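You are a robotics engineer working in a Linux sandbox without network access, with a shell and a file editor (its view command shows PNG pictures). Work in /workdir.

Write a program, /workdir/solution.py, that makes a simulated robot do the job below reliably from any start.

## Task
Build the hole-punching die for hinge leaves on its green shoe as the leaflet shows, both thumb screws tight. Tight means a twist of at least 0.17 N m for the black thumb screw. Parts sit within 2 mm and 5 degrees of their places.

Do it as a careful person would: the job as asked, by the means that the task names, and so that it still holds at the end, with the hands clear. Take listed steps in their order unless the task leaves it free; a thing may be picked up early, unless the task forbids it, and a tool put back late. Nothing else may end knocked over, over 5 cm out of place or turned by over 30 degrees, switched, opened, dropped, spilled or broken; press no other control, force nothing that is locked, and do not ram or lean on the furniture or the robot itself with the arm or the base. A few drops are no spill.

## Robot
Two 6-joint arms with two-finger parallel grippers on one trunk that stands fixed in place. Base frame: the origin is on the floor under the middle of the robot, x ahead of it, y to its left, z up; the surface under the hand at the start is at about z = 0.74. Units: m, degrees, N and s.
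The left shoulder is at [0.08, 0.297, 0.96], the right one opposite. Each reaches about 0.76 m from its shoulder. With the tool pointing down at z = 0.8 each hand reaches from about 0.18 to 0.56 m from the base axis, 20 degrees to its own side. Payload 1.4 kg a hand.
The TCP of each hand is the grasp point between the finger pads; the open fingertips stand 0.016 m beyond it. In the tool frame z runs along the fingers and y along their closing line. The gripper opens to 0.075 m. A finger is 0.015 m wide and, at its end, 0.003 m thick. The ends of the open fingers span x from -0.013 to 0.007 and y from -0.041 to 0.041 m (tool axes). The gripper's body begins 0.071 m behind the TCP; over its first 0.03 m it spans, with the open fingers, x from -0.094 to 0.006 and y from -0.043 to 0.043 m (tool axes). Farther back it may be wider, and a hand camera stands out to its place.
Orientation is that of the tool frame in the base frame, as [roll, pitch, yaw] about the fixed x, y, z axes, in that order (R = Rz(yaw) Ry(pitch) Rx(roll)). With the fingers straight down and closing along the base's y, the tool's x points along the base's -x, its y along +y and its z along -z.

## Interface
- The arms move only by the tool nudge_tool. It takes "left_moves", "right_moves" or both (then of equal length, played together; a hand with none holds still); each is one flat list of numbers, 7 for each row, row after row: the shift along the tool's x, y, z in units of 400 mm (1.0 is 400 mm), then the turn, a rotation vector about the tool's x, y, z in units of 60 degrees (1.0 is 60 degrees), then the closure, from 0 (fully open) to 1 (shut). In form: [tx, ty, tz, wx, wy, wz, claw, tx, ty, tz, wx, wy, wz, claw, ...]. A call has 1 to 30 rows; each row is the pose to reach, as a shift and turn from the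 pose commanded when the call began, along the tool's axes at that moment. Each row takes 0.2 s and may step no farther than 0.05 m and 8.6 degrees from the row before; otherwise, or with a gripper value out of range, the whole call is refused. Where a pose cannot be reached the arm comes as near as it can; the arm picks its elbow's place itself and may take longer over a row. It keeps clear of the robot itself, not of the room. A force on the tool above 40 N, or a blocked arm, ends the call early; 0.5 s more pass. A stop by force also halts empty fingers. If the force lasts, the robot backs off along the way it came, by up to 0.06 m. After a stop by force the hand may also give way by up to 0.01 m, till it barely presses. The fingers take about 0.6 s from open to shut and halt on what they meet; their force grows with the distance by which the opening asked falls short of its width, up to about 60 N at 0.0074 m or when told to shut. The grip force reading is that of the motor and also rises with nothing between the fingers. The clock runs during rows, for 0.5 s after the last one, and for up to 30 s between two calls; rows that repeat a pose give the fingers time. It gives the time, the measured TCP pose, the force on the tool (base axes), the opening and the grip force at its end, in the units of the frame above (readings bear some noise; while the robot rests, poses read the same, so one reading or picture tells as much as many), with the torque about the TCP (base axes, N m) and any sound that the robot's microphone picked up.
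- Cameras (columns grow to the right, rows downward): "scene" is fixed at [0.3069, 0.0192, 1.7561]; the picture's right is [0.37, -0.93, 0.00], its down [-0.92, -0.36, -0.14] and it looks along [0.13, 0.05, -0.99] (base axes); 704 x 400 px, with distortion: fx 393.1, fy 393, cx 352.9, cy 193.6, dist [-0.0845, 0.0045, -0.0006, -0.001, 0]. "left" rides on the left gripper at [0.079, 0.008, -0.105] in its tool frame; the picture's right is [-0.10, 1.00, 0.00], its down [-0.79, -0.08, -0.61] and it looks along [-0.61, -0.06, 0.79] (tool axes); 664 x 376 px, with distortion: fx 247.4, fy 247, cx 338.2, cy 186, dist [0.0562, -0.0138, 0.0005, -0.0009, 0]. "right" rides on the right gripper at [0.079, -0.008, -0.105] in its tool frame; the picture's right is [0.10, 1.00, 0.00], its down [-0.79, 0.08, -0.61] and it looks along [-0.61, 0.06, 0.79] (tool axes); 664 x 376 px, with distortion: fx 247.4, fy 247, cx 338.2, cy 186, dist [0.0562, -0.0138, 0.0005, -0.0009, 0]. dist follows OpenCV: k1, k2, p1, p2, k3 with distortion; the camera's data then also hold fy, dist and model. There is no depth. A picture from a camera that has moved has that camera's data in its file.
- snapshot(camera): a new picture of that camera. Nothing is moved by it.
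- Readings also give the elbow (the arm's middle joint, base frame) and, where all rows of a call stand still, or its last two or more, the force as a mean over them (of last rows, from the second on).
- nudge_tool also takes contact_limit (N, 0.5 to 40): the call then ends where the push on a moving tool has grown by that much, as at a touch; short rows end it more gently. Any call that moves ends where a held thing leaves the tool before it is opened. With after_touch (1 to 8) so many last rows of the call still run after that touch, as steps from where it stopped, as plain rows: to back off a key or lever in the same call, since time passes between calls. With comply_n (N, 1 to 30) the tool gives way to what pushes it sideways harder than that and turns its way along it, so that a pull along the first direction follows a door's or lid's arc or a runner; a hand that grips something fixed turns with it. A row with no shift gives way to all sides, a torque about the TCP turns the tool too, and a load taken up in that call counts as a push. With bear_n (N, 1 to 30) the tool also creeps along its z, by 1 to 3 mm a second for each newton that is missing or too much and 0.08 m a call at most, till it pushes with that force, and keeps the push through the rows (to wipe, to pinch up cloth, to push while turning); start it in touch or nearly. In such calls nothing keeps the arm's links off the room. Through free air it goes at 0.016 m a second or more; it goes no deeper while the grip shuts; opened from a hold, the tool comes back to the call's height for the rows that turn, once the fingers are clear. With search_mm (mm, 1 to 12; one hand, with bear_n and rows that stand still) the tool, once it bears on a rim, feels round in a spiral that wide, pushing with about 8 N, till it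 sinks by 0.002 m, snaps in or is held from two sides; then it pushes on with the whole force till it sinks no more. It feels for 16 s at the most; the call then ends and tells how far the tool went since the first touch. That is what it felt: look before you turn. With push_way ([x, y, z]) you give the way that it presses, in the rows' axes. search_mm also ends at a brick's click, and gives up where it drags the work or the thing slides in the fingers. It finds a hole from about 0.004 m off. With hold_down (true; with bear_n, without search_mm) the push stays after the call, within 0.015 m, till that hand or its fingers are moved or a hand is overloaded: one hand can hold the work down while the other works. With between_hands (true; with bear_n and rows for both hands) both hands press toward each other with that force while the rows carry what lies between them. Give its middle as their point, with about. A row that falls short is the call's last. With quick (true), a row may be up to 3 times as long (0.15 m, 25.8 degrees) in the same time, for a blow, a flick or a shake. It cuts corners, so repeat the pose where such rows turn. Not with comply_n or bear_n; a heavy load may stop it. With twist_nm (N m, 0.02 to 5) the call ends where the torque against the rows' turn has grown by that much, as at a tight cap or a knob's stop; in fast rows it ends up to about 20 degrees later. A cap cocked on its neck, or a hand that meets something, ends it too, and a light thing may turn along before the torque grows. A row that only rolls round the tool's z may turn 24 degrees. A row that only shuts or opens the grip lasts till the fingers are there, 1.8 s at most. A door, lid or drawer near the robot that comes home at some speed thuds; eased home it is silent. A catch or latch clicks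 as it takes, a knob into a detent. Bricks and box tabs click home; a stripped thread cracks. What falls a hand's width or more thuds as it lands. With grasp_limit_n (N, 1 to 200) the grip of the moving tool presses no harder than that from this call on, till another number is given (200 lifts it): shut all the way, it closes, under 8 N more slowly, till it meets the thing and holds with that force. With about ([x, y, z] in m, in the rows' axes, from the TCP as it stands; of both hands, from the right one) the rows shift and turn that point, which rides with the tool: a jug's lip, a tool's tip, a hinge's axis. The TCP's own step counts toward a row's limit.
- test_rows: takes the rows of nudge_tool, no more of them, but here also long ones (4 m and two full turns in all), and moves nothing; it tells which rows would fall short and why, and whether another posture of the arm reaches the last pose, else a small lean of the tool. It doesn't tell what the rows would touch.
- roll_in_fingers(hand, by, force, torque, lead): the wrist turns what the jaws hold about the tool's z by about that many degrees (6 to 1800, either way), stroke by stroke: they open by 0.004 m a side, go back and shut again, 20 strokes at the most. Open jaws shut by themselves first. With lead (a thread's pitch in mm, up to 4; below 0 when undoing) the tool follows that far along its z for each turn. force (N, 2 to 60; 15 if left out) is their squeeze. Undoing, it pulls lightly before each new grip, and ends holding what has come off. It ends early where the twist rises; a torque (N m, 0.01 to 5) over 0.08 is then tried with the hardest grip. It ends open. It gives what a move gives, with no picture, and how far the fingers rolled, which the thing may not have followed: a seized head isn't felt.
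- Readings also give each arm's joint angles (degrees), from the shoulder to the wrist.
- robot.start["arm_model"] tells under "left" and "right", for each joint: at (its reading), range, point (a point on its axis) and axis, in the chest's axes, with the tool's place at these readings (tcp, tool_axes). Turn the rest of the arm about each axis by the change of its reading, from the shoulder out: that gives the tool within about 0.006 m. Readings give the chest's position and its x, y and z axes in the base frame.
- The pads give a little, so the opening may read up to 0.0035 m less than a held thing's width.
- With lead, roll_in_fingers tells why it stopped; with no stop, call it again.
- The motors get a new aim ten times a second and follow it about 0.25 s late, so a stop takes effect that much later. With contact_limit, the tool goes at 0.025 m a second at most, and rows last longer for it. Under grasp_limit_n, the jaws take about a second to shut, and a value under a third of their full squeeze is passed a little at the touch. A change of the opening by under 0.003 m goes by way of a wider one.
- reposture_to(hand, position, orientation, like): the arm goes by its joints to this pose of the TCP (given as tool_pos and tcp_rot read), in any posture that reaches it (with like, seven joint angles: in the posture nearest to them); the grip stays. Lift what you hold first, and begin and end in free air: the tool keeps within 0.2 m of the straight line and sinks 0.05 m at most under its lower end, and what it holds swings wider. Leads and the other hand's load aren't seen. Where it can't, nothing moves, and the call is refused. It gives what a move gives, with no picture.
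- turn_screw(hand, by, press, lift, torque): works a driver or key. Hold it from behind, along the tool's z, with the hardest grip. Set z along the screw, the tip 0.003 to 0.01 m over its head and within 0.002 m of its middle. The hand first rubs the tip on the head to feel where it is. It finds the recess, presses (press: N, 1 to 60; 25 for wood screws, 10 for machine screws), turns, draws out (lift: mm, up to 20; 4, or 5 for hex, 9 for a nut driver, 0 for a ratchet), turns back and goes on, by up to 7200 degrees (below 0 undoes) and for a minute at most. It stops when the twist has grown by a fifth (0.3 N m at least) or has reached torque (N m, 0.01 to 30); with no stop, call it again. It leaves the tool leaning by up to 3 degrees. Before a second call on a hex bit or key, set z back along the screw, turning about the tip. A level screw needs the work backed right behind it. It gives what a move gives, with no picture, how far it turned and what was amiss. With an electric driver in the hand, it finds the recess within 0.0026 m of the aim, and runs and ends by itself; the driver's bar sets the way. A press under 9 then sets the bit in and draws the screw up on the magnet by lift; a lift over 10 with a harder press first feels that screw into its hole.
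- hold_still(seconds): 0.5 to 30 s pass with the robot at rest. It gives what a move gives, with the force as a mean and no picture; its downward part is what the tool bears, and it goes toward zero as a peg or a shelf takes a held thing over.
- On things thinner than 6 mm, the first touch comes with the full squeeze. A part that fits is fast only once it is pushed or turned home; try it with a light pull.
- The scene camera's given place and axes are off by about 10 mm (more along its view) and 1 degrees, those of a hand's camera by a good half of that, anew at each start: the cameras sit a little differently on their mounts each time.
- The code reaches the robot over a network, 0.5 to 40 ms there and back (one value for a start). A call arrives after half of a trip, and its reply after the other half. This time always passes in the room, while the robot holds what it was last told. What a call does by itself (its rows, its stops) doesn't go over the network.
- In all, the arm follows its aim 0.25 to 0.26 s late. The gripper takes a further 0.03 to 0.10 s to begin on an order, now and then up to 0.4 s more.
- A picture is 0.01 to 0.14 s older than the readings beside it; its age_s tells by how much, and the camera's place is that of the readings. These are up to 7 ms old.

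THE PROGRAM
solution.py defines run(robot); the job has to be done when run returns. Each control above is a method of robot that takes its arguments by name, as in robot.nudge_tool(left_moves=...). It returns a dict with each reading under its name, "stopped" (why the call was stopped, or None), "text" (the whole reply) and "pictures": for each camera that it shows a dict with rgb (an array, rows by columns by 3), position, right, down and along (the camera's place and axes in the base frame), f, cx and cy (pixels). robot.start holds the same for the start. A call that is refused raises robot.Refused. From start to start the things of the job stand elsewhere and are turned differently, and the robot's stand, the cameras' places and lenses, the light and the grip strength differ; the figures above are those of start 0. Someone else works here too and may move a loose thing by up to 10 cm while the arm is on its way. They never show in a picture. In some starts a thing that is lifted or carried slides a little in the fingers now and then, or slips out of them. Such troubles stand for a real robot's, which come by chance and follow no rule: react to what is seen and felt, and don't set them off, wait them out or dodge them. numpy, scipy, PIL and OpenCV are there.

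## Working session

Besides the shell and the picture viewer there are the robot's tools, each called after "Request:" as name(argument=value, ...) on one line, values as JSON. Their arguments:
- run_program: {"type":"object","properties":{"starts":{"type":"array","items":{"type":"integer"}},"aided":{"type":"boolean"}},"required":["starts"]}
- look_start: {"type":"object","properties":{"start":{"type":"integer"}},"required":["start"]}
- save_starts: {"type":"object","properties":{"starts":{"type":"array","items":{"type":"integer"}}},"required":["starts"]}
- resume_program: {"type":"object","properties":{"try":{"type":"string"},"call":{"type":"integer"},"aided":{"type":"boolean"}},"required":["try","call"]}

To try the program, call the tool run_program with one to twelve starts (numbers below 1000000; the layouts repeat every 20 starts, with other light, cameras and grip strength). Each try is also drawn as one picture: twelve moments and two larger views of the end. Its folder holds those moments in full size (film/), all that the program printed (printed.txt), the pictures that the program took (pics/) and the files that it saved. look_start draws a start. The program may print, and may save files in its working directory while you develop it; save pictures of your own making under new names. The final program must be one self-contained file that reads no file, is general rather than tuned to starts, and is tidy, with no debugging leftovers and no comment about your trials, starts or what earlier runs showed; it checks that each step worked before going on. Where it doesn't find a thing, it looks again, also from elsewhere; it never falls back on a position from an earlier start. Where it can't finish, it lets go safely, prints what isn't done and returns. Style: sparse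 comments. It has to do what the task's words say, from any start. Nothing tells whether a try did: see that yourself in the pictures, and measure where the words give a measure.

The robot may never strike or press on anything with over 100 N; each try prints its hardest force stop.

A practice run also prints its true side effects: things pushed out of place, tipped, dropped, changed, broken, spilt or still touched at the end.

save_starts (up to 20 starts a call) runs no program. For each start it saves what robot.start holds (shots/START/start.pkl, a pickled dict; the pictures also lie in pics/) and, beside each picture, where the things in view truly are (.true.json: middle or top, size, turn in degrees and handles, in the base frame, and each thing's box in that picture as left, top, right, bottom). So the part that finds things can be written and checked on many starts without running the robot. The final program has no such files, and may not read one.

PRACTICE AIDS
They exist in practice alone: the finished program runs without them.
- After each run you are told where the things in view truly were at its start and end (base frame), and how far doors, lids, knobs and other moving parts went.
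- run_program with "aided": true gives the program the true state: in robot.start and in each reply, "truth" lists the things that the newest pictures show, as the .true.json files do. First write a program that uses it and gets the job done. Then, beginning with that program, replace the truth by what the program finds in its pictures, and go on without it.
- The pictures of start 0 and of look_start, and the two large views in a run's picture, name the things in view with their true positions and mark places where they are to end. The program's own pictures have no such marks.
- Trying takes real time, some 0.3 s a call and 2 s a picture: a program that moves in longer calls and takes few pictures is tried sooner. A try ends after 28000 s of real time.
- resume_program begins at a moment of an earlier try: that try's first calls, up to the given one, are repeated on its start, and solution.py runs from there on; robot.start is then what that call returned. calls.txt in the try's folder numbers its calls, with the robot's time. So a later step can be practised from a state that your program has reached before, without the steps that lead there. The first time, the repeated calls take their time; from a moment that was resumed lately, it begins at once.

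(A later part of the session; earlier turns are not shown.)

View /workdir/w/a.png

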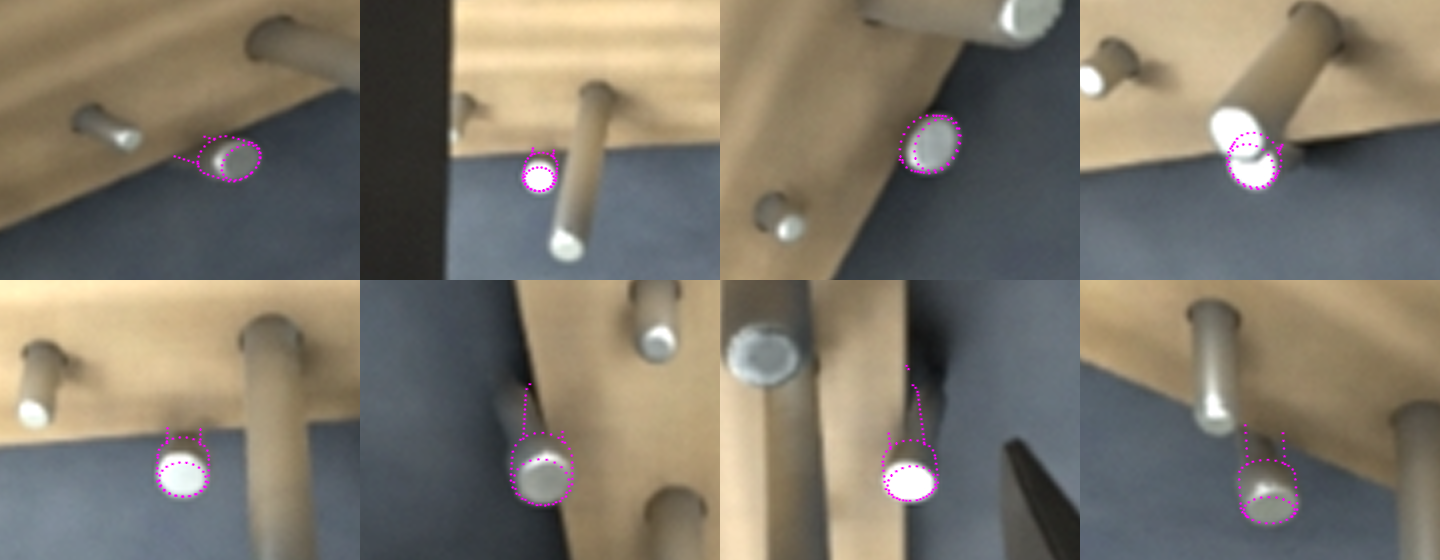

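```bash
cd /workdir; wc -l src/*.py lib/*.py; cat src/a_geo.py
```

```text
   384 src/a_geo.py
   402 src/b_see.py
   312 src/c_arm.py
   266 src/d_find.py
   256 src/e_plan.py
   759 src/f_job.py
     7 lib/build.py
    27 lib/data.py
   202 lib/dbg.py
    36 lib/dev.py
    14 lib/ed.py
     3 lib/final.py
    34 lib/kin.py
    13 lib/plot.py
    51 lib/vis.py
  2766 total
"""Builds the hole-punching die: dowels, die plate, bushes, pillars, springs, punch plate, punches, top plate, screws.

One Kalman filter holds the errors of both arms and the poses of all things. It is fed by fitting the things'
edges to the pictures of the hand cameras. Lengths are in m, joint angles in degrees.
"""
import cv2
import numpy as np
from scipy.spatial import ConvexHull
from scipy.spatial.transform import Rotation

MM = 1e-3
DEG = np.pi / 180
EYE = np.eye(3)
UP = EYE[2]
TABLE = 0.74
norm = np.linalg.norm


# ---------------------------------------------------------------- geometry

def skew(v):
    return np.array([[0, -v[2], v[1]], [v[2], 0, -v[0]], [-v[1], v[0], 0]])


def cross(a, b):
    return np.stack([a[..., 1] * b[..., 2] - a[..., 2] * b[..., 1], a[..., 2] * b[..., 0] - a[..., 0] * b[..., 2],
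                     a[..., 0] * b[..., 1] - a[..., 1] * b[..., 0]], -1)


def unit(v):
    return v / (norm(v, axis=-1, keepdims=True) + 1e-12)


def rot(v):
    return cv2.Rodrigues(np.asarray(v, float))[0]


def apply(R, v):
    return (R @ np.asarray(v)[..., None])[..., 0]


def rotvec(R):
    return Rotation.from_matrix(R).as_rotvec()


def turned(axis, degrees):
    """Turns about the x, y or z axis (0, 1, 2) by one angle or by a stack of them."""
    a = np.asarray(degrees)[..., None, None] * DEG
    K = skew(EYE[axis])
    return EYE + np.sin(a) * K + (1 - np.cos(a)) * (K @ K)


def yawed(degrees):
    return turned(2, degrees)


def bearing(v):
    return np.arctan2(v[..., 1], v[..., 0]) / DEG


def lean(v):
    """The angle between a direction and straight up."""
    return np.arccos(np.clip(v[..., 2], -1, 1)) / DEG


def wrap(angle, period=360):
    return (angle + period / 2) % period - period / 2


def swing(a, b):
    """The shortest rotation vector that turns direction a into b."""
    axis = cross(a, b)
    return unit(axis) * np.arctan2(norm(axis), a @ b)


def lever(r):
    """Carries a twist (shift, turn) over to the point that lies r farther on."""
    A = np.eye(6)
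    A[:3, 3:] = -skew(r)
    return A


def twice(R):
    return np.kron(np.eye(2), R)


def tool_axes(heading, tilt):
    """Fingers down, then swung by tilt toward heading; they close on a level line."""
    return yawed(heading) @ turned(1, -tilt) @ np.diag([-1., 1, -1])


# ---------------------------------------------------------------- kinematics

JOINT_LOW = np.array([-148, -88, 24, -88, 2, -118.])
JOINT_HIGH = np.array([173, 118, 175, 88, 178, 118.])
LINK_MASS = np.array([1.47, .98, .47, .4, .7])


def forward(side, q):
    """Tool pose, and a point and the direction of each joint axis. side is 1 for left, -1 for right."""
    points = np.array([[.06, 0, .96], [.08, 0, .96], [.08, 0, 1.224], [.02, 0, 1.469], [.02, 0, 1.543],
                       [.02, 0, 1.543], [.064, -.1663 * side, 1.543]]) + [0, .3 * side, 0]
    axes = np.array([[0, 0, -side], [0, 1, 0], [0, 1, 0], [0, 1, 0], [-side, 0, 0], [0, 1, 0.]])
    R, p = EYE, np.zeros(3)
    for i in range(6):
        r = rot(axes[i] * q[i] * DEG)
        points[i], axes[i], p, R = R @ points[i] + p, R @ axes[i], p + R @ (points[i] - r @ points[i]), R @ r
    return R @ points[6] + p, R @ np.array([[1, 0, 0], [0, 0, -side], [0, side, 0]]), points[:6], axes


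def inverse(side, p, R):
    """Joint angles for a tool pose, or for a stack of poses; nan where it is out of reach."""
    x, z = R[..., 0], R[..., 2]
    wrist = p - .044 * x - .1663 * z - [.06, .3 * side, .96]
    a = np.arctan2(wrist[..., 1], wrist[..., 0])
    out = np.stack([np.cos(a), np.sin(a), 0 * a], -1)
    pitch = np.arctan2((z * out).sum(-1), z[..., 2]) % (2 * np.pi)
    r = (wrist * out).sum(-1) - .02 - .074 * np.sin(pitch)
    h = wrist[..., 2] - .074 * np.cos(pitch)
    upper, fore = .264, np.hypot(.06, .245)
    c = (r * r + h * h - upper ** 2 - fore ** 2) / (2 * upper * fore)
    bend = np.where(abs(c) <= 1, np.arccos(np.clip(c, -1, 1)), np.nan)
    q2 = np.arctan2(r, h) - np.arctan2(fore * np.sin(bend), upper + fore * np.cos(bend))
    q3 = bend + np.arctan2(.06, .245)
    q5 = np.arccos(np.clip(-side * cross(out, z)[..., 2], -1, 1))
    x0 = np.cos(pitch)[..., None] * out - np.sin(pitch)[..., None] * UP
    q6 = np.arctan2((cross(x0, x) * z).sum(-1), (x0 * x).sum(-1))
    return np.stack([-side * a, q2, q3, pitch - q2 - q3, q5, -side * q6], -1) / DEG


def joint_room(q):
    """Degrees left to the nearest joint limit."""
    return np.nan_to_num(np.minimum(q - JOINT_LOW, JOINT_HIGH - q).min(-1), nan=-99)


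def jacobian(p, points, axes):
    """Twist of the tool at p for one degree of each joint."""
    return np.vstack([cross(axes, p - points).T, axes.T]) * DEG


def gravity_torque(R, points, axes):
    centres = np.vstack([(points[1:4] + points[2:5]) / 2, points[4] + np.outer([.02, .08], R[:, 2])])
    moments = cross(centres[None] - points[:, None], np.outer(LINK_MASS, -9.8 * UP)[None])
    return np.triu((moments * axes[:, None]).sum(-1), -1).sum(1)


# ---------------------------------------------------------------- shapes

def segment(a, b, step):
    a, b = np.array(a, float), np.array(b, float)
    n = max(1, round(norm(b - a) / step))
    return np.c_[a + np.outer((np.arange(n) + .5) / n, b - a), np.tile((b - a) / n, (n, 1))]


def circle(x, y, z, r, n):
    a = (np.arange(n) + .5) * 2 * np.pi / n
    c, s = r * np.cos(a), r * np.sin(a)
    return np.c_[x + c, y + s, z + 0 * a, -s * 2 * np.pi / n, c * 2 * np.pi / n, 0 * a]


def rectangle(hx, hy, z, step, y=0):
    c = [(hx, y - hy, z), (hx, y + hy, z), (-hx, y + hy, z), (-hx, y - hy, z)]
    return np.vstack([segment(c[i - 1], c[i], step) for i in range(4)])


def corners(xs, ys, zs):
    return np.array([[x, y, z] for x in xs for y in ys for z in zs], float)


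class Solid:
    """A convex piece, from its corners in mm."""

    def __init__(self, points):
        self.points = np.array(points, float) * MM
        planes = np.unique(ConvexHull(self.points).equations.round(5), axis=0)
        self.normals, self.offsets = planes[:, :3], planes[:, 3]
        self.centre = self.points.mean(0)
        self.radius = norm(self.points - self.centre, axis=1).max()

    def distance(self, X):
        return (X @ self.normals.T + self.offsets).max(-1)

    def hides(self, eye, X, margin):
        rays = X - eye
        hidden = norm(cross(unit(rays), self.centre - eye), axis=1) < self.radius + 2 * abs(margin)
        if hidden.any():
            slope = rays[hidden] @ self.normals.T + 1e-12
            t = (margin - self.offsets - self.normals @ eye) / slope
            enter = np.where(slope < 0, t, 0).max(1).clip(0)
            hidden[hidden] = enter < np.where(slope > 0, t, 1).min(1).clip(None, 1)
        return hidden


def block(hx, hy, z0, z1, y=0):
    return Solid(corners((-hx, hx), (y - hy, y + hy), (z0, z1)))


class Shape:
    """Solids, and edges given as rows of a point and a step along the edge, in mm."""
    round = False

    def __init__(self, solids, edges, holes=(), mass=0.):
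        self.solids, self.mass = solids, mass
        rims = [circle(x, y, z, r, int(8 + 2 * r)) for x, y, z, r in holes]
        self.lines = np.vstack(list(edges) + rims) * MM
        self.is_hole = np.arange(len(self.lines)) >= sum(map(len, edges))
        self.points = points = np.vstack([s.points for s in solids])
        self.height = points[:, 2].max()
        self.centre = (points.min(0) + points.max(0)) / 2
        self.reach = norm(points - self.centre, axis=1).max()

    def edges(self, eye):
        return self.lines, self.is_hole

    def sketch(self, eyes):
        """A few edges for each of many eyes, which of them show, and the turn about z that they need."""
        thin = len(self.lines) // 60 + 1
        lines, solid = self.lines[::thin] * np.repeat([1, thin], 3), self.solids[0]
        on_face = abs(lines[:, :3] @ solid.normals.T + solid.offsets) < 1e-5
        facing = eyes @ solid.normals.T + solid.offsets > 0
        return lines[None].astype(np.float32), (facing @ on_face.T) | ~on_face.any(1), np.zeros(len(eyes))

    def quarters(self, points, steps, eye):
        """How much each edge point counts for each of four parts of the outline."""
        return np.array([(points[:, 0] * a > 0) & (points[:, 1] * b > 0) for a in (1, -1) for b in (1, -1)])

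    def lowest(self, R):
        return (self.points @ R[..., 2, :, None]).min((-1, -2))

    def resting(self, R):
        """Where the origin lies when the middle is over a point on which the shape rests."""
        return -(R @ self.centre) * [1, 1, 0] - self.lowest(R)[..., None] * UP


class Plate(Shape):
    def __init__(self, width, length, height, holes, mass):
        hx, hy = width / 2, length / 2
        edges = [rectangle(hx, hy, height, 4), rectangle(hx, hy, 0, 6)]
        edges += [segment(c, c + UP * height, 4) for c in corners((-hx, hx), (-hy, hy), (0,))]
        rims = [(0, y, height, r) for at, r in holes for y in {at, -at}]
        super().__init__([block(hx, hy, 0, height)], edges, rims, mass)
        self.width, self.length = width * MM, length * MM


class Turned(Shape):
    """A part that is round about its z, from pieces (r0, z0, r1, z1) and the heights of its crisp rims."""
    round = True

    def __init__(self, pieces, crisp, mass, bore=0):
        profile = np.array([(0, pieces[0][1])] + [p for piece in pieces for p in (piece[:2], piece[2:])] + [(0, pieces[-1][3])])
        profile = profile[np.r_[True, norm(np.diff(profile, axis=0), axis=1) > 0]]
        faces = unit(np.diff(profile, axis=0))[:, ::-1] * [1, -1]
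        rims, sides = [], []
        for (r, z), before, after in zip(profile[1:-1], faces[:-1], faces[1:]):
            if before[0] * after[1] - before[1] * after[0] > 0:
                rims.append(circle(0, 0, z, r, int(8 + 2.5 * r)))
                sides += [np.r_[before, after, z in crisp]] * len(rims[-1])
        groups = np.split(np.array(pieces), [i + 1 for i in range(len(pieces) - 1) if pieces[i + 1][0] > pieces[i][2]])
        solids = [Solid(np.vstack([circle(0, 0, z, r, 12)[:, :3] for r, z in group.reshape(-1, 2)])) for group in groups]
        super().__init__(solids, rims, [(0, 0, pieces[-1][3], bore)] if bore else (), mass)
        self.sides = np.array(sides + [(0, 1, 0, 1, 1)] * (len(self.lines) - len(sides)))
        self.flanks = np.vstack([segment((r0, 0, z0), (r1, 0, z1), 1.8) for r0, z0, r1, z1 in pieces]) * MM
        self.pieces = np.array(pieces) * MM
        self.radius = self.pieces[:, ::2].max()
        self.width = 2 * self.radius
        self.shaft = self.pieces[self.pieces[:, 1] < .015, ::2].max()
        self.even = self.shaft == self.radius
        self.girth = np.r_[self.pieces.reshape(-1, 2), self.flanks[::4, [0, 2]]] - [0, self.height / 2]
        self.sketches = np.array([self.outline_from(level) for level in np.arange(-82.5, 90, 15)], np.float32)

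    def outline_from(self, elevation, count=28):
        eye = self.centre + .25 * np.array([np.cos(elevation * DEG), 0, np.sin(elevation * DEG)])
        lines = self.edges(eye)[0]
        lines = lines[~np.any([solid.hides(eye, lines[:, :3], -.2 * MM) for solid in self.solids], 0)]
        length = norm(cross(lines[:, 3:], unit(eye - self.centre)), axis=1)
        chosen = np.searchsorted(length.cumsum(), (np.arange(count) + .5) * length.sum() / count)
        return np.c_[lines[chosen, :3], lines[chosen, 3:] * (length.sum() / count / length[chosen])[:, None]]

    def sketch(self, eyes):
        level = (np.arcsin(unit(eyes - self.centre)[:, 2]) / DEG + 90) // 15
        return self.sketches[level.astype(int)], True, np.arctan2(eyes[:, 1], eyes[:, 0])

    def quarters(self, points, steps, eye):
        """The two flanks, the top and the foot."""
        aside, level = cross(unit(eye * [1, 1, 0]), unit(points * [1, 1, 0]))[:, 2], points[:, 2] / self.height
        rim = (1 - 1.3 * aside ** 2).clip(0) * (abs(steps[:, 2]) < 1e-5)
        return np.array([aside.clip(0) ** 2, aside.clip(None, 0) ** 2, rim * (level > .9), rim * (level < .1)])

    def laid(self, relief, middles, headings):
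        """The poses in which it lies on what is under it, with its middle over these points."""
        r, s = self.girth.T
        h = relief.height(middles[:, None] + s[:, None] * yawed(headings)[:, None, :, 0]) + r
        slopes = (h[:, None, s > 0] - h[:, s < 0, None]) / (s[s > 0] - s[s < 0, None])
        levels = (h[:, s < 0, None] - slopes * s[s < 0, None]).reshape(len(h), -1)
        slope = slopes.reshape(len(h), -1)[np.arange(len(h)), levels.argmax(1)]
        R = yawed(headings) @ turned(1, 90 - np.arctan(slope) / DEG)
        return np.c_[middles[:, :2], levels.max(1)] - R @ self.centre, R

    def edges(self, eye):
        sight = eye - self.lines[:, :3]
        sight = np.c_[(sight[:, :2] * unit(self.lines[:, :2])).sum(1), sight[:, 2]]
        first, second = ((sight * self.sides[:, k:k + 2]).sum(1) > 0 for k in (0, 2))
        shown = (first != second) | first & (self.sides[:, 4] > 0)
        lines = [self.lines[shown]]
        r, _, z, dr, _, dz = self.flanks.T
        opening = np.arccos(np.clip((r + dr / dz * (eye[2] - z)) / norm(eye[:2]), -1, 1))
        for sign in (1, -1):
            a = np.arctan2(eye[1], eye[0]) + sign * opening
            c, s = np.cos(a), np.sin(a)
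            lines.append(np.c_[r * c, r * s, z, dr * c, dr * s, dz][abs(np.sin(opening)) > .3])
        lines = np.vstack(lines)
        return lines, np.r_[self.is_hole[shown], np.zeros(len(lines) - shown.sum(), bool)]


SHOE_TOP = 0.762
RACK_HOLES = [(0, -25, 4.6), (0, 25, 4.6), (0, 75, 4.6), (-52, -5, 4.6), (-52, 60, 4.6),
              (50, -80, 5), (50, -35, 5), (50, 15, 7), (50, 75, 7)]
SHAPES = {
    'shoe': Shape([block(40, 98, -22, 0), block(50, 125, -22, -17)]
                  + [Solid(block(7, 7, -17, -11).points / MM + c) for c in corners((-37, 37), (-112, 112), (0,))],
                  [rectangle(40, 98, 0, 6), rectangle(50, 125, -17, 8), rectangle(40, 98, -17, 10)],
                  [(0, y, 0, r) for at, r in ((0, 2.65), (26, 2.65), (46, 3.9), (72, 5.95)) for y in {at, -at}]),
    'rack': Shape([block(76, 104, -23, 0)], [rectangle(76, 104, 0, 8), rectangle(76, 104, -23, 12)],
                  [(x, y, 0, r) for x, y, r in RACK_HOLES[:5]]),
    'tray': Shape([block(117.5, 100, -18, -12), block(103, 5, -12, 0, 35), block(103, 5, -12, 0, -35)],
                  [rectangle(117.5, 100, -12, 10), rectangle(103, 5, 0, 10, 35), rectangle(103, 5, 0, 10, -35)]),
    'leaflet': Shape([Solid(np.vstack([corners((0, 280), (-212, 212), (0,)), corners((140,), (-212, 212), (263,))]))],
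                     [segment((0, -212, 0), (0, 212, 0), 10)] + [segment((0, y, 0), (94, y, 176.6), 10) for y in (-212, 212)]),
    'dowel': Turned([(2.4, 0, 4, 1.6), (4, 1.6, 4, 34.4), (4, 34.4, 2.4, 36)], [], .014),
    'pillar': Turned([(4.3, 0, 6, 1.7), (6, 1.7, 6, 90.3), (6, 90.3, 4.3, 92)], [], .08),
    'bush': Turned([(6.3, 0, 6.9, .7), (6.9, .7, 6.9, 19)], [19], .02, 3),
    'spring': Turned([(10, .4, 11.3, 2.4), (11.3, 2.4, 11.3, 43.4), (11.3, 43.4, 10, 45.4)], [], .04),
    'punch': Turned([(2.5, 0, 2.5, 6), (2.5, 6, 4, 9.5), (4, 9.5, 4, 33), (6, 33, 6, 40.4), (6, 40.4, 5.4, 41)], [41], .018),
    'screw': Turned([(3, 0, 4, 1.2), (4, 1.2, 4, 20), (7, 20, 7, 29), (12.15, 29, 12.15, 38), (12.15, 38, 11.3, 39)], [20], .03),
    'die plate': Plate(40, 114, 10, ((0, 7.2), (26, 7.2), (46, 4.2)), .3),
    'punch plate': Plate(42, 174, 10, ((0, 4.2), (26, 4.2), (46, 3.5), (72, 6.3)), .2),
    'top plate': Plate(42, 174, 15, ((46, 4.3), (72, 6.3)), .3),
}

# One finger in mm, y outward from its pad.
FINGER_OUTLINE = np.array([[-54.8, 2.3, -40], [-34.1, 1.1, -15], [-7, -.1, 16], [4.5, -.1, 16], [6, .2, 16],
                           [6, 2.7, 16], [5.6, 7.8, -10.5], [5.6, 22.1, -45]])
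FINGER_SECTIONS = [corners((-7, 6), (0, 2.8), (16,)), corners((-30, 6), (0, 7.8), (-10.5,)),
                   corners((-84, 6), (0, 33), (-71,))]
PADS = np.array([0, 0, 10 * MM])
FINGER_SOLIDS = {sign: [Solid(np.vstack(FINGER_SECTIONS[i:i + 2]) * [1, sign, 1]) for i in (0, 1)] for sign in (1, -1)}


class Relief:
    """The height of the things over a patch of the table."""

    def __init__(self, bodies, centre=(.5, 0), half=(.45, .7), cell=3 * MM, floor=TABLE):
        self.cell, self.corner = cell, np.array(centre[:2]) - half
        self.size = (2 * np.array(half) / cell).astype(int)
        self.maps = {0: np.full(self.size, floor, np.float32)}
        for body in bodies:
            p, R, _ = body.pose()
            for solid in body.shape.solids:
                self.add(solid, p, R)

    def cells(self, X):
        return ((X[..., :2] - self.corner) / self.cell + .5).astype(np.int32).clip(0, self.size - 1)

    def add(self, solid, p, R):
        cells = self.cells(solid.points @ R.T + p)
        (i0, j0), (i1, j1) = cells.min(0), cells.max(0) + 1
        x, y = np.ogrid[i0:i1, j0:j1]
        top, bottom = np.inf, -np.inf
        for n, d in zip(solid.normals @ R.T, solid.offsets):
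            room = -d - n[0] * (x * self.cell + self.corner[0] - p[0]) - n[1] * (y * self.cell + self.corner[1] - p[1])
            if n[2] > -1e-6:
                top = np.minimum(top, room / max(n[2], 1e-6))
            else:
                bottom = np.maximum(bottom, room / n[2])
        patch = self.maps[0][i0:i1, j0:j1]
        patch[:] = np.where(top >= bottom, np.maximum(patch, top + p[2]), patch)

    def height(self, X, margin=0):
        """The greatest height within margin of each point."""
        k = round(margin / self.cell)
        if k not in self.maps:
            self.maps[k] = cv2.dilate(self.maps[0], cv2.getStructuringElement(cv2.MORPH_ELLIPSE, (2 * k + 1,) * 2))
        cells = self.cells(X)
        return self.maps[k][cells[..., 0], cells[..., 1]]
```

```bash
cd /workdir; cat src/b_see.py
```

```text
# ---------------------------------------------------------------- pictures

class Field:
    """Values for each pixel of a picture, within a span, kept as whole numbers to save memory."""

    def __init__(self, values, span, kind=np.uint8):
        self.zero = np.iinfo(kind).max // 2
        self.unit = span / self.zero
        self.data = (values / self.unit + self.zero + .5).clip(0, 2 * self.zero).astype(kind)

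    def values(self):
        return (self.data.astype(np.float32) - self.zero) * self.unit

    def at(self, uv):
        flat = uv.astype(np.float32).reshape(-1, 2)
        rows = np.pad(flat, ((0, 256 - len(flat) % 256), (0, 0))).reshape(-1, 256, 2)
        found = cv2.remap(self.data, rows, None, cv2.INTER_LINEAR, borderMode=cv2.BORDER_REPLICATE)
        found = found.reshape(rows.size // 2, -1)[:len(flat)].reshape(*uv.shape[:-1], found.size * 2 // rows.size)
        return (found.astype(np.float32) - self.zero) * self.unit


class View:
    """A picture of a hand camera, with the state of its arm."""

    def __init__(self, picture, arm):
        self.rgb, self.arm, self.state = picture['rgb'], arm, arm.state
        self.focal = np.array([picture['f'], picture['fy']])
        self.centre = np.array([picture['cx'], picture['cy']])
        self.dist = np.array(picture['dist'], float)
        self.size = np.array(self.rgb.shape[1::-1])
        self.cache, self.outlines = {}, {}
        self.locate()

    def locate(self):
        self.p, self.R, self.A = self.arm.camera(self.state)
        self.fingers = self.arm.solids(self.state, False)
        p, R, _ = self.arm.tool(self.state)
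        self.gripper_row = self.project(p + R @ [.008, 0, -.062])[1]

    def share(self, body):
        """The share of a body's edges that was found in the picture."""
        return self.outlines[body].fit if body in self.outlines else 0

    def project(self, X):
        return self.pixel((X - self.p) @ self.R)

    def pixel(self, C):
        z = np.maximum(C[..., 2], 1e-3)
        x, y = C[..., 0] / z, C[..., 1] / z
        r = np.minimum(x * x + y * y, 3)
        k1, k2, p1, p2, k3 = self.dist.tolist()
        (fx, fy), (cx, cy) = self.focal.tolist(), self.centre.tolist()
        return np.stack([(x * k + 2 * p1 * x * y + p2 * (r + 2 * x * x)) * fx + cx,
                         (y * k + p1 * (r + 2 * y * y) + 2 * p2 * x * y) * fy + cy], -1)

    def rays(self, uv):
        K = np.array([[self.focal[0], 0, self.centre[0]], [0, self.focal[1], self.centre[1]], [0, 0, 1]])
        xy = cv2.undistortPoints(np.array(uv, float).reshape(-1, 1, 2), K, self.dist).reshape(-1, 2)
        return np.c_[xy, np.ones(len(xy))] @ self.R.T

    def on_plane(self, uv, z):
        rays = self.rays(uv)
        return self.p + rays * ((z - self.p[2]) / np.minimum(rays[:, 2], -1e-3))[:, None]

    def inside(self, uv):
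        u, v = uv[..., 0], uv[..., 1]
        behind_gripper = (v > self.gripper_row) & (abs(u - self.centre[0]) < 270)
        return (u > 4) & (v > 4) & (u < self.size[0] - 5) & (v < self.size[1] - 5) & ~behind_gripper

    @property
    def image(self):
        """Brightness and two colour differences, on a scale on which shade and light count alike."""
        if 'image' not in self.cache:
            log = cv2.LUT(self.rgb, (np.log(np.arange(256) + 24.) * 100).astype(np.float32))
            self.cache['image'] = Field(cv2.transform(log, np.array([[.3, .4, .3], [.9, -.9, 0], [.4, .4, -.8]])), 600, np.uint16)
        return self.cache['image']

    def edge_field(self, blur):
        """The direction of the edges (as a doubled angle), with their strength levelled."""
        if blur not in self.cache:
            smooth = cv2.GaussianBlur(self.image.values(), (0, 0), .8)
            gx, gy = (cv2.Sobel(smooth, -1, *d, scale=1 / 8) for d in ((1, 0), (0, 1)))
            xx, yy, xy = (cv2.transform(a * b, np.ones((1, 3))) for a, b in ((gx, gx), (gy, gy), (gx, gy)))
            level = np.sqrt(xx + yy + 1e-6) * (np.sqrt(xx + yy) + 4)
            self.cache[blur] = Field(cv2.GaussianBlur(cv2.merge([(xx - yy) / level, 2 * xy / level]), (0, 0), blur), 1)
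        return self.cache[blur]

    def agreement(self, uv, normal, blur):
        """How well the picture bears out edges at uv (any leading shape) with these normals."""
        field = self.edge_field(blur).at(uv)
        nx, ny = normal[..., 0], normal[..., 1]
        return field[..., 0] * (nx * nx - ny * ny) + field[..., 1] * 2 * nx * ny

    def nearest_edge(self, uv, normal, radius, darker):
        """Offset along the normal and strength of the likeliest edge; darker tells which side must be darker."""
        k = np.arange(-2 * radius - 2, 2 * radius + 3) * .5
        line = uv[:, None] + normal[:, None] * k[:, None]
        along = (normal[:, ::-1] * [.8, -.8])[:, None]
        profile = self.image.at(line) / 2 + (self.image.at(line + along) + self.image.at(line - along)) / 4
        slope, k = profile[:, 2:] - profile[:, :-2], k[2:-2]
        g = np.where(darker[:, None] * slope[..., 0] <= 0, norm(slope, axis=2), 0)
        peaks = (g[:, 1:-1] >= g[:, :-2]) & (g[:, 1:-1] > g[:, 2:])
        score = np.sqrt(g[:, 1:-1]) * peaks * np.exp(-(k / radius) ** 2)
        i, j = np.arange(len(uv)), score.argmax(1)
        a, b, c = g[i, j], g[i, j + 1], g[i, j + 2]
        return k[j] + .25 * np.clip((a - c) / np.minimum(a - 2 * b + c, -1e-6), -1, 1), b * (score[i, j] > 0)


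class Outline:
    """The edges of one body that a view should show, and how they shift with a twist of the body."""

    def __init__(self, view, body, pose, lines, is_hole):
        self.view, self.body = view, body
        self.origin, self.R, A = pose
        self.A = A - lever(self.origin - view.p) @ view.A
        self.X, self.step = lines[:, :3] @ self.R.T + self.origin, lines[:, 3:] @ self.R.T
        self.outward = cross(self.step, self.R[:, 2]) * is_hole[:, None]
        self.keep(view.inside(view.project(self.X)) & ((self.X - view.p) @ view.R[:, 2] > .02))

    def keep(self, chosen):
        self.X, self.step, self.outward = self.X[chosen], self.step[chosen], self.outward[chosen]

    def prepare(self):
        view, X = self.view, self.X
        self.uv = view.project(X)
        slope = np.stack([view.project(X + e * 1e-5) - self.uv for e in EYE], -1) / 1e-5
        along = np.einsum('nij,nj->ni', slope, self.step)
        self.weight = np.minimum(norm(along, axis=1) / 3, 1)
        self.normal = unit(along)[:, ::-1] * [-1, 1]
        self.darker = -np.sign(np.einsum('ni,nij,nj->n', self.normal, slope, self.outward))
        self.shift = np.concatenate([slope, cross((X - self.origin)[:, None], slope)], -1)
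        self.J = np.einsum('ni,nij->nj', self.normal, self.shift)

    def moved(self, twist):
        return self.view.project((self.X - self.origin) @ rot(twist[3:]).T + self.origin + twist[:3])

    def match(self, twist, radius):
        """Normal equations for the twist from the edges near the moved outline; sets the share that fits."""
        offset, strength = self.view.nearest_edge(self.moved(twist), self.normal, radius, self.darker)
        trust = strength ** 2 / (strength ** 2 + 7 ** 2)
        self.support = strength ** 2 / (strength ** 2 + 4 ** 2) * np.exp(-(offset / .9) ** 2)
        self.fit = np.average(self.support, weights=self.weight)
        w = self.weight * trust / (1 + (offset / (.25 * radius)) ** 2) / (.25 * radius) ** 2
        return (self.J.T * w) @ self.J, self.J.T @ (w * (offset + self.J @ twist))


def certainty(outlines):
    """How well some views bear out a part. All its quarters must show, which a strip of shade or a long edge does not."""
    if not outlines:
        return 0
    total, weight = np.array([0, 0, 0, .135 * (outlines[0].R[2, 2] > .9)]), np.full(4, .3)
    for o in outlines:
        quarters = o.body.shape.quarters((o.X - o.origin) @ o.R, o.step @ o.R, (o.view.p - o.origin) @ o.R) * o.weight
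        quarters /= quarters.sum(1, keepdims=True) + 3
        total += quarters @ o.support
        weight += quarters.sum(1)
    return 1 / np.mean(weight / (total + 1e-6))


def root_of(covariance):
    values, vectors = np.linalg.eigh(covariance)
    return vectors * np.sqrt(values.clip(0))


def rough_twists(outlines, S, random):
    """Searches the uncertain directions for the twists that lay the outlines on the pictures' edges."""
    root = root_of(S)
    shift = np.concatenate([o.shift @ root[6 * i:6 * i + 6] for i, o in enumerate(outlines)])
    uv, normal, weight = (np.concatenate([getattr(o, name) for o in outlines]) for name in ('uv', 'normal', 'weight'))
    source = np.concatenate([np.full(len(o.X), id(o.view)) for o in outlines])
    thin = max(1, len(uv) // 220)
    shift, uv, normal, weight, source = (x[::thin] for x in (shift, uv, normal, weight, source))
    flat = shift.reshape(-1, len(S))
    values, vectors = np.linalg.eigh(flat.T @ flat / len(uv))
    wide = values > .8 ** 2
    if not wide.any():
        return np.zeros(len(S))
    pixels, basis = np.sqrt(values[wide]), vectors[:, wide]
    modes = (flat @ basis).T.astype(np.float32)
    best = np.zeros((1, len(pixels)))
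    widest = float(pixels.max())
    stages = [(np.inf, 3, int(np.clip(8 * widest ** 2, 100, 2500)))] if widest > 2.5 else []
    stages += [(6, 3, 400)] * (widest > 6) + [(3, 3, 300)] * (widest > 6) + [(2, 1.2, 250), (1, 1.2, 150)]
    for spread, blur, count in stages:
        steps = random.normal(size=(count, len(pixels))) * np.minimum(1.2, spread / pixels)
        trials = np.vstack([best, best[random.integers(len(best), size=count)] + steps])
        at = uv + (trials.astype(np.float32) @ modes).reshape(len(trials), -1, 2)
        score = -.25 * (trials ** 2).sum(1)
        for view in dict.fromkeys(o.view for o in outlines):
            k = source == id(view)
            score += view.agreement(at[:, k], normal[k], blur) @ weight[k] * thin if k.any() else 0
        best = trials[np.argsort(-score)[:12 if spread > 3 else 4]]
    return root @ basis @ best[0]


# ---------------------------------------------------------------- estimate

class Body:
    """A thing with its pose: in the room, or in the tool frame of the arm that holds it."""

    def __init__(self, world, kind, p, R, covariance):
        self.world, self.kind, self.shape = world, kind, SHAPES[kind]
        self.p, self.R = np.array(p, float), R
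        self.holder = None
        self.seat = None
        self.tight = False
        self.misses = 0
        self.slot = world.add_states(covariance)

    def pose(self):
        A = np.zeros((6, len(self.world.P)))
        if self.holder is None:
            A[:, self.slot] = np.eye(6)
            return self.p, self.R, A
        p, R, tool = self.holder.tool()
        A[:, self.slot] = twice(R)
        return p + R @ self.p, R @ self.R, A + lever(R @ self.p) @ tool

    def point(self, x=0., y=0., z=0.):
        p, R, _ = self.pose()
        return p + R @ [x, y, z]

    def correct(self, change):
        self.p, self.R = self.p + change[self.slot][:3], rot(change[self.slot][3:]) @ self.R

    def certainty(self, views):
        return certainty([view.outlines[self] for view in views if self in view.outlines])

    def loosen(self, shift, turn):
        """Adds uncertainty, in mm and degrees: in the room's axes, or in the tool's and about the pads."""
        A = lever(self.p - PADS) if self.holder else np.eye(6)
        self.world.P[self.slot, self.slot] += A @ spread_of(shift, turn) @ A.T

    def tie(self, base, point, shift, turn):
        """Takes in that the body sits square on a point of another, within so many mm and degrees."""
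        (p, R, A), (bp, bR, bA) = self.pose(), base.pose()
        error = np.r_[bp + bR @ point - p, swing(R[:, 2], bR[:, 2]) if self.shape.round else rotvec(bR @ R.T)]
        self.world.observe(A - lever(p - bp) @ bA, error, np.sqrt(np.diag(spread_of(shift, turn))))

    def rest_at(self, height, angle):
        """Takes in that the middle of a round body lies at this height, and that its axis leans by this angle."""
        p, R, A = self.pose()
        r, axis = R @ self.shape.centre, R[:, 2]
        error = np.r_[height - (p + r)[2], swing(axis, yawed(bearing(axis)) @ turned(1, angle)[:, 2])]
        fixed = EYE[:2] if angle % 180 == 0 else unit(cross(UP, axis))[None]
        self.world.observe(np.vstack([lever(r)[2] @ A, fixed @ A[3:]]), np.r_[error[0], fixed @ error[1:]],
                           [.3 * MM] + [.3 * DEG] * len(fixed))

    def centre_in_hand(self):
        """Takes in that the closing fingers have centred the body, and squared it unless it lay far askew."""
        self.loosen([.5, 3, .4], [8, 1, 8])
        axes = self.R.T[2:] if self.shape.round else self.R.T[1:]
        r = axes.T @ axes @ (PADS - self.p)
        A = np.zeros((len(axes) + 1, len(self.world.P)))
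        A[0, self.slot], A[1:, self.slot] = lever(r)[1], np.c_[0 * axes, cross(axes, EYE[1])]
        wedged = max(norm(axes[:, 1]) - 4 * DEG, 0) * (not self.shape.round)
        self.world.observe(A, -np.r_[(self.p + r)[1], axes[:, 1]], [.15 * MM + .005 * wedged] + [.3 * DEG + .6 * wedged] * len(axes))

    def pass_to(self, holder):
        p, R, A = self.pose()
        if holder is not None:
            tp, tR, tool = holder.tool()
            p, R, A = tR.T @ (p - tp), tR.T @ R, twice(tR.T) @ (A - lever(p - tp) @ tool)
        self.p, self.R, self.holder = p, R, holder
        self.world.redefine(self.slot, A)


def spread_of(shift, turn):
    return np.diag(np.r_[np.ones(3) * shift * MM, np.ones(3) * turn * DEG] ** 2)


class World:
    def __init__(self):
        self.P = np.zeros((0, 0))
        self.arms, self.bodies, self.doubts = [], [], []
        self.random = np.random.default_rng(0)

    def add_states(self, covariance):
        slot = slice(len(self.P), len(self.P) + len(covariance))
        self.P = np.pad(self.P, (0, len(covariance)))
        self.P[slot, slot] = covariance
        return slot

    def add(self, kind, p, R, shift, turn):
        self.bodies.append(Body(self, kind, p, R, spread_of(shift, turn)))
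        return self.bodies[-1]

    def suppose(self, kind, p, R):
        """Adds a part as found by a search."""
        if not SHAPES[kind].round:
            return self.add(kind, p, R, 2, 1)
        return self.add(kind, p, R, *(([2, 2, .4], [.6, .6, 2]) if abs(R[2, 2]) < .7 else ([2, 2, 1], 2)))

    def doubt(self, body):
        """Forgets a body; it takes more to believe in one at this place again."""
        self.bodies.remove(body)
        self.doubts.append((body.kind, body.p))

    def doubted(self, kind, p):
        return sum(k == kind and norm(p - q) < .012 for k, q in self.doubts)

    def all(self, kind):
        return [b for b in self.bodies if b.kind == kind]

    def lying(self, but=None):
        """The bodies that no hand holds."""
        return [b for b in self.bodies if not b.holder and b is not but]

    def redefine(self, slot, A):
        self.P[slot] = A @ self.P
        self.P[:, slot] = self.P @ A.T

    def correct(self, change):
        for thing in self.arms + self.bodies:
            thing.correct(change)

    def observe(self, A, error, sigma):
        """Takes in that A times the change of the state is error, give or take sigma."""
        PA = self.P @ A.T
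        gain = PA @ np.linalg.inv(A @ PA + np.diag(np.ones(len(A)) * np.square(sigma)))
        self.correct(gain @ error)
        self.P -= gain @ PA.T
        self.P = (self.P + self.P.T) / 2

    def outlines(self, view, bodies):
        view.locate()
        poses = {b: b.pose() for b in self.bodies}
        found = []
        for body in bodies:
            p, R, _ = poses[body]
            if norm(p - view.p) < (.45 if body.shape.round else .7):
                found.append(Outline(view, body, poses[body], *body.shape.edges((view.p - p) @ R)))
        found = [o for o in found if len(o.X) >= 8]
        if not found:
            return []
        X = np.vstack([o.X for o in found])
        owner = np.concatenate([np.full(len(o.X), id(o.body)) for o in found])
        seen = np.ones(len(X), bool)
        for body, (p, R, _) in poses.items():
            near = seen & (norm(cross(unit(X - view.p), p + R @ body.shape.centre - view.p), axis=1) < body.shape.reach + MM)
            for chosen, margin in ((near & (owner == id(body)), -.2 * MM), (near & (owner != id(body)), .6 * MM * body.shape.round - .1 * MM)):
                for solid in body.shape.solids if chosen.any() else ():
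                    seen[chosen] &= ~solid.hides((view.p - p) @ R, (X[chosen] - p) @ R, margin)
        for arm in self.arms:
            for solid, p, R in arm.solids(view.state if arm is view.arm else None, arm is not view.arm):
                seen &= ~solid.hides((view.p - p) @ R, (X - p) @ R, MM)
        for o in found:
            o.keep(seen[owner == id(o.body)])
        found = [o for o in found if len(o.X) >= 8]
        for o in found:
            o.prepare()
        return [o for o in found if o.weight.sum() > 4]

    def align(self, outlines):
        """The twists that fit the outlines to their picture, with what the filter needs to take them in."""
        A = np.vstack([o.A for o in outlines])
        PA = self.P @ A.T
        S = A @ PA
        blocks = [slice(6 * i, 6 * i + 6) for i in range(len(outlines))]
        for o, k in zip(outlines, blocks):
            S[k, k] += spread_of(.6 * norm(o.origin - o.view.p), .03)
        own = np.array([np.sqrt(np.trace(o.shift.mean(0) @ S[k, k] @ o.shift.mean(0).T)) for o, k in zip(outlines, blocks)])
        twists = rough_twists(outlines, S, self.random) if own.max() > 1.5 else np.zeros(len(S))
        for radius in (4, 3, 2, 2) if own.max() > 1.5 else (3, 2, 2):
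            H, b = np.zeros_like(S), np.zeros(len(S))
            for o, k in zip(outlines, blocks):
                Hk, bk = o.match(twists[k], radius)
                if radius > 2 or o.fit > .25:
                    H[k, k], b[k] = Hk, bk
            M = np.linalg.inv(np.eye(len(S)) + H @ S)
            twists = S @ M @ b
        for o, k in zip(outlines, blocks):
            o.twist = twists[k]
        return PA @ M @ b, PA @ M @ H @ PA.T

    def fit(self, views, bodies):
        """Corrects the estimate by some pictures, each of which keeps the outlines that it shows."""
        for last in (False, False, True):
            outlines = [o for view in views for o in self.outlines(view, bodies)]
            if not outlines:
                return
            change, learnt = self.align(outlines)
            self.correct(change)
            if last or max(abs(o.shift @ o.twist).max() for o in outlines) < 6:
                break
        self.P -= (learnt + learnt.T) / 2
        for o in outlines:
            o.view.locate()
            o.view.outlines[o.body] = o

    def trial(self, kind, p, R, views):
        """How well some views bear out a part near this pose. Nothing is taken in."""
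        P, body = self.P, self.suppose(kind, p, R)
        outlines = [o for view in views for o in self.outlines(view, [body])]
        if outlines:
            self.align(outlines)
        self.P = P
        self.bodies.remove(body)
        return certainty(outlines)
```

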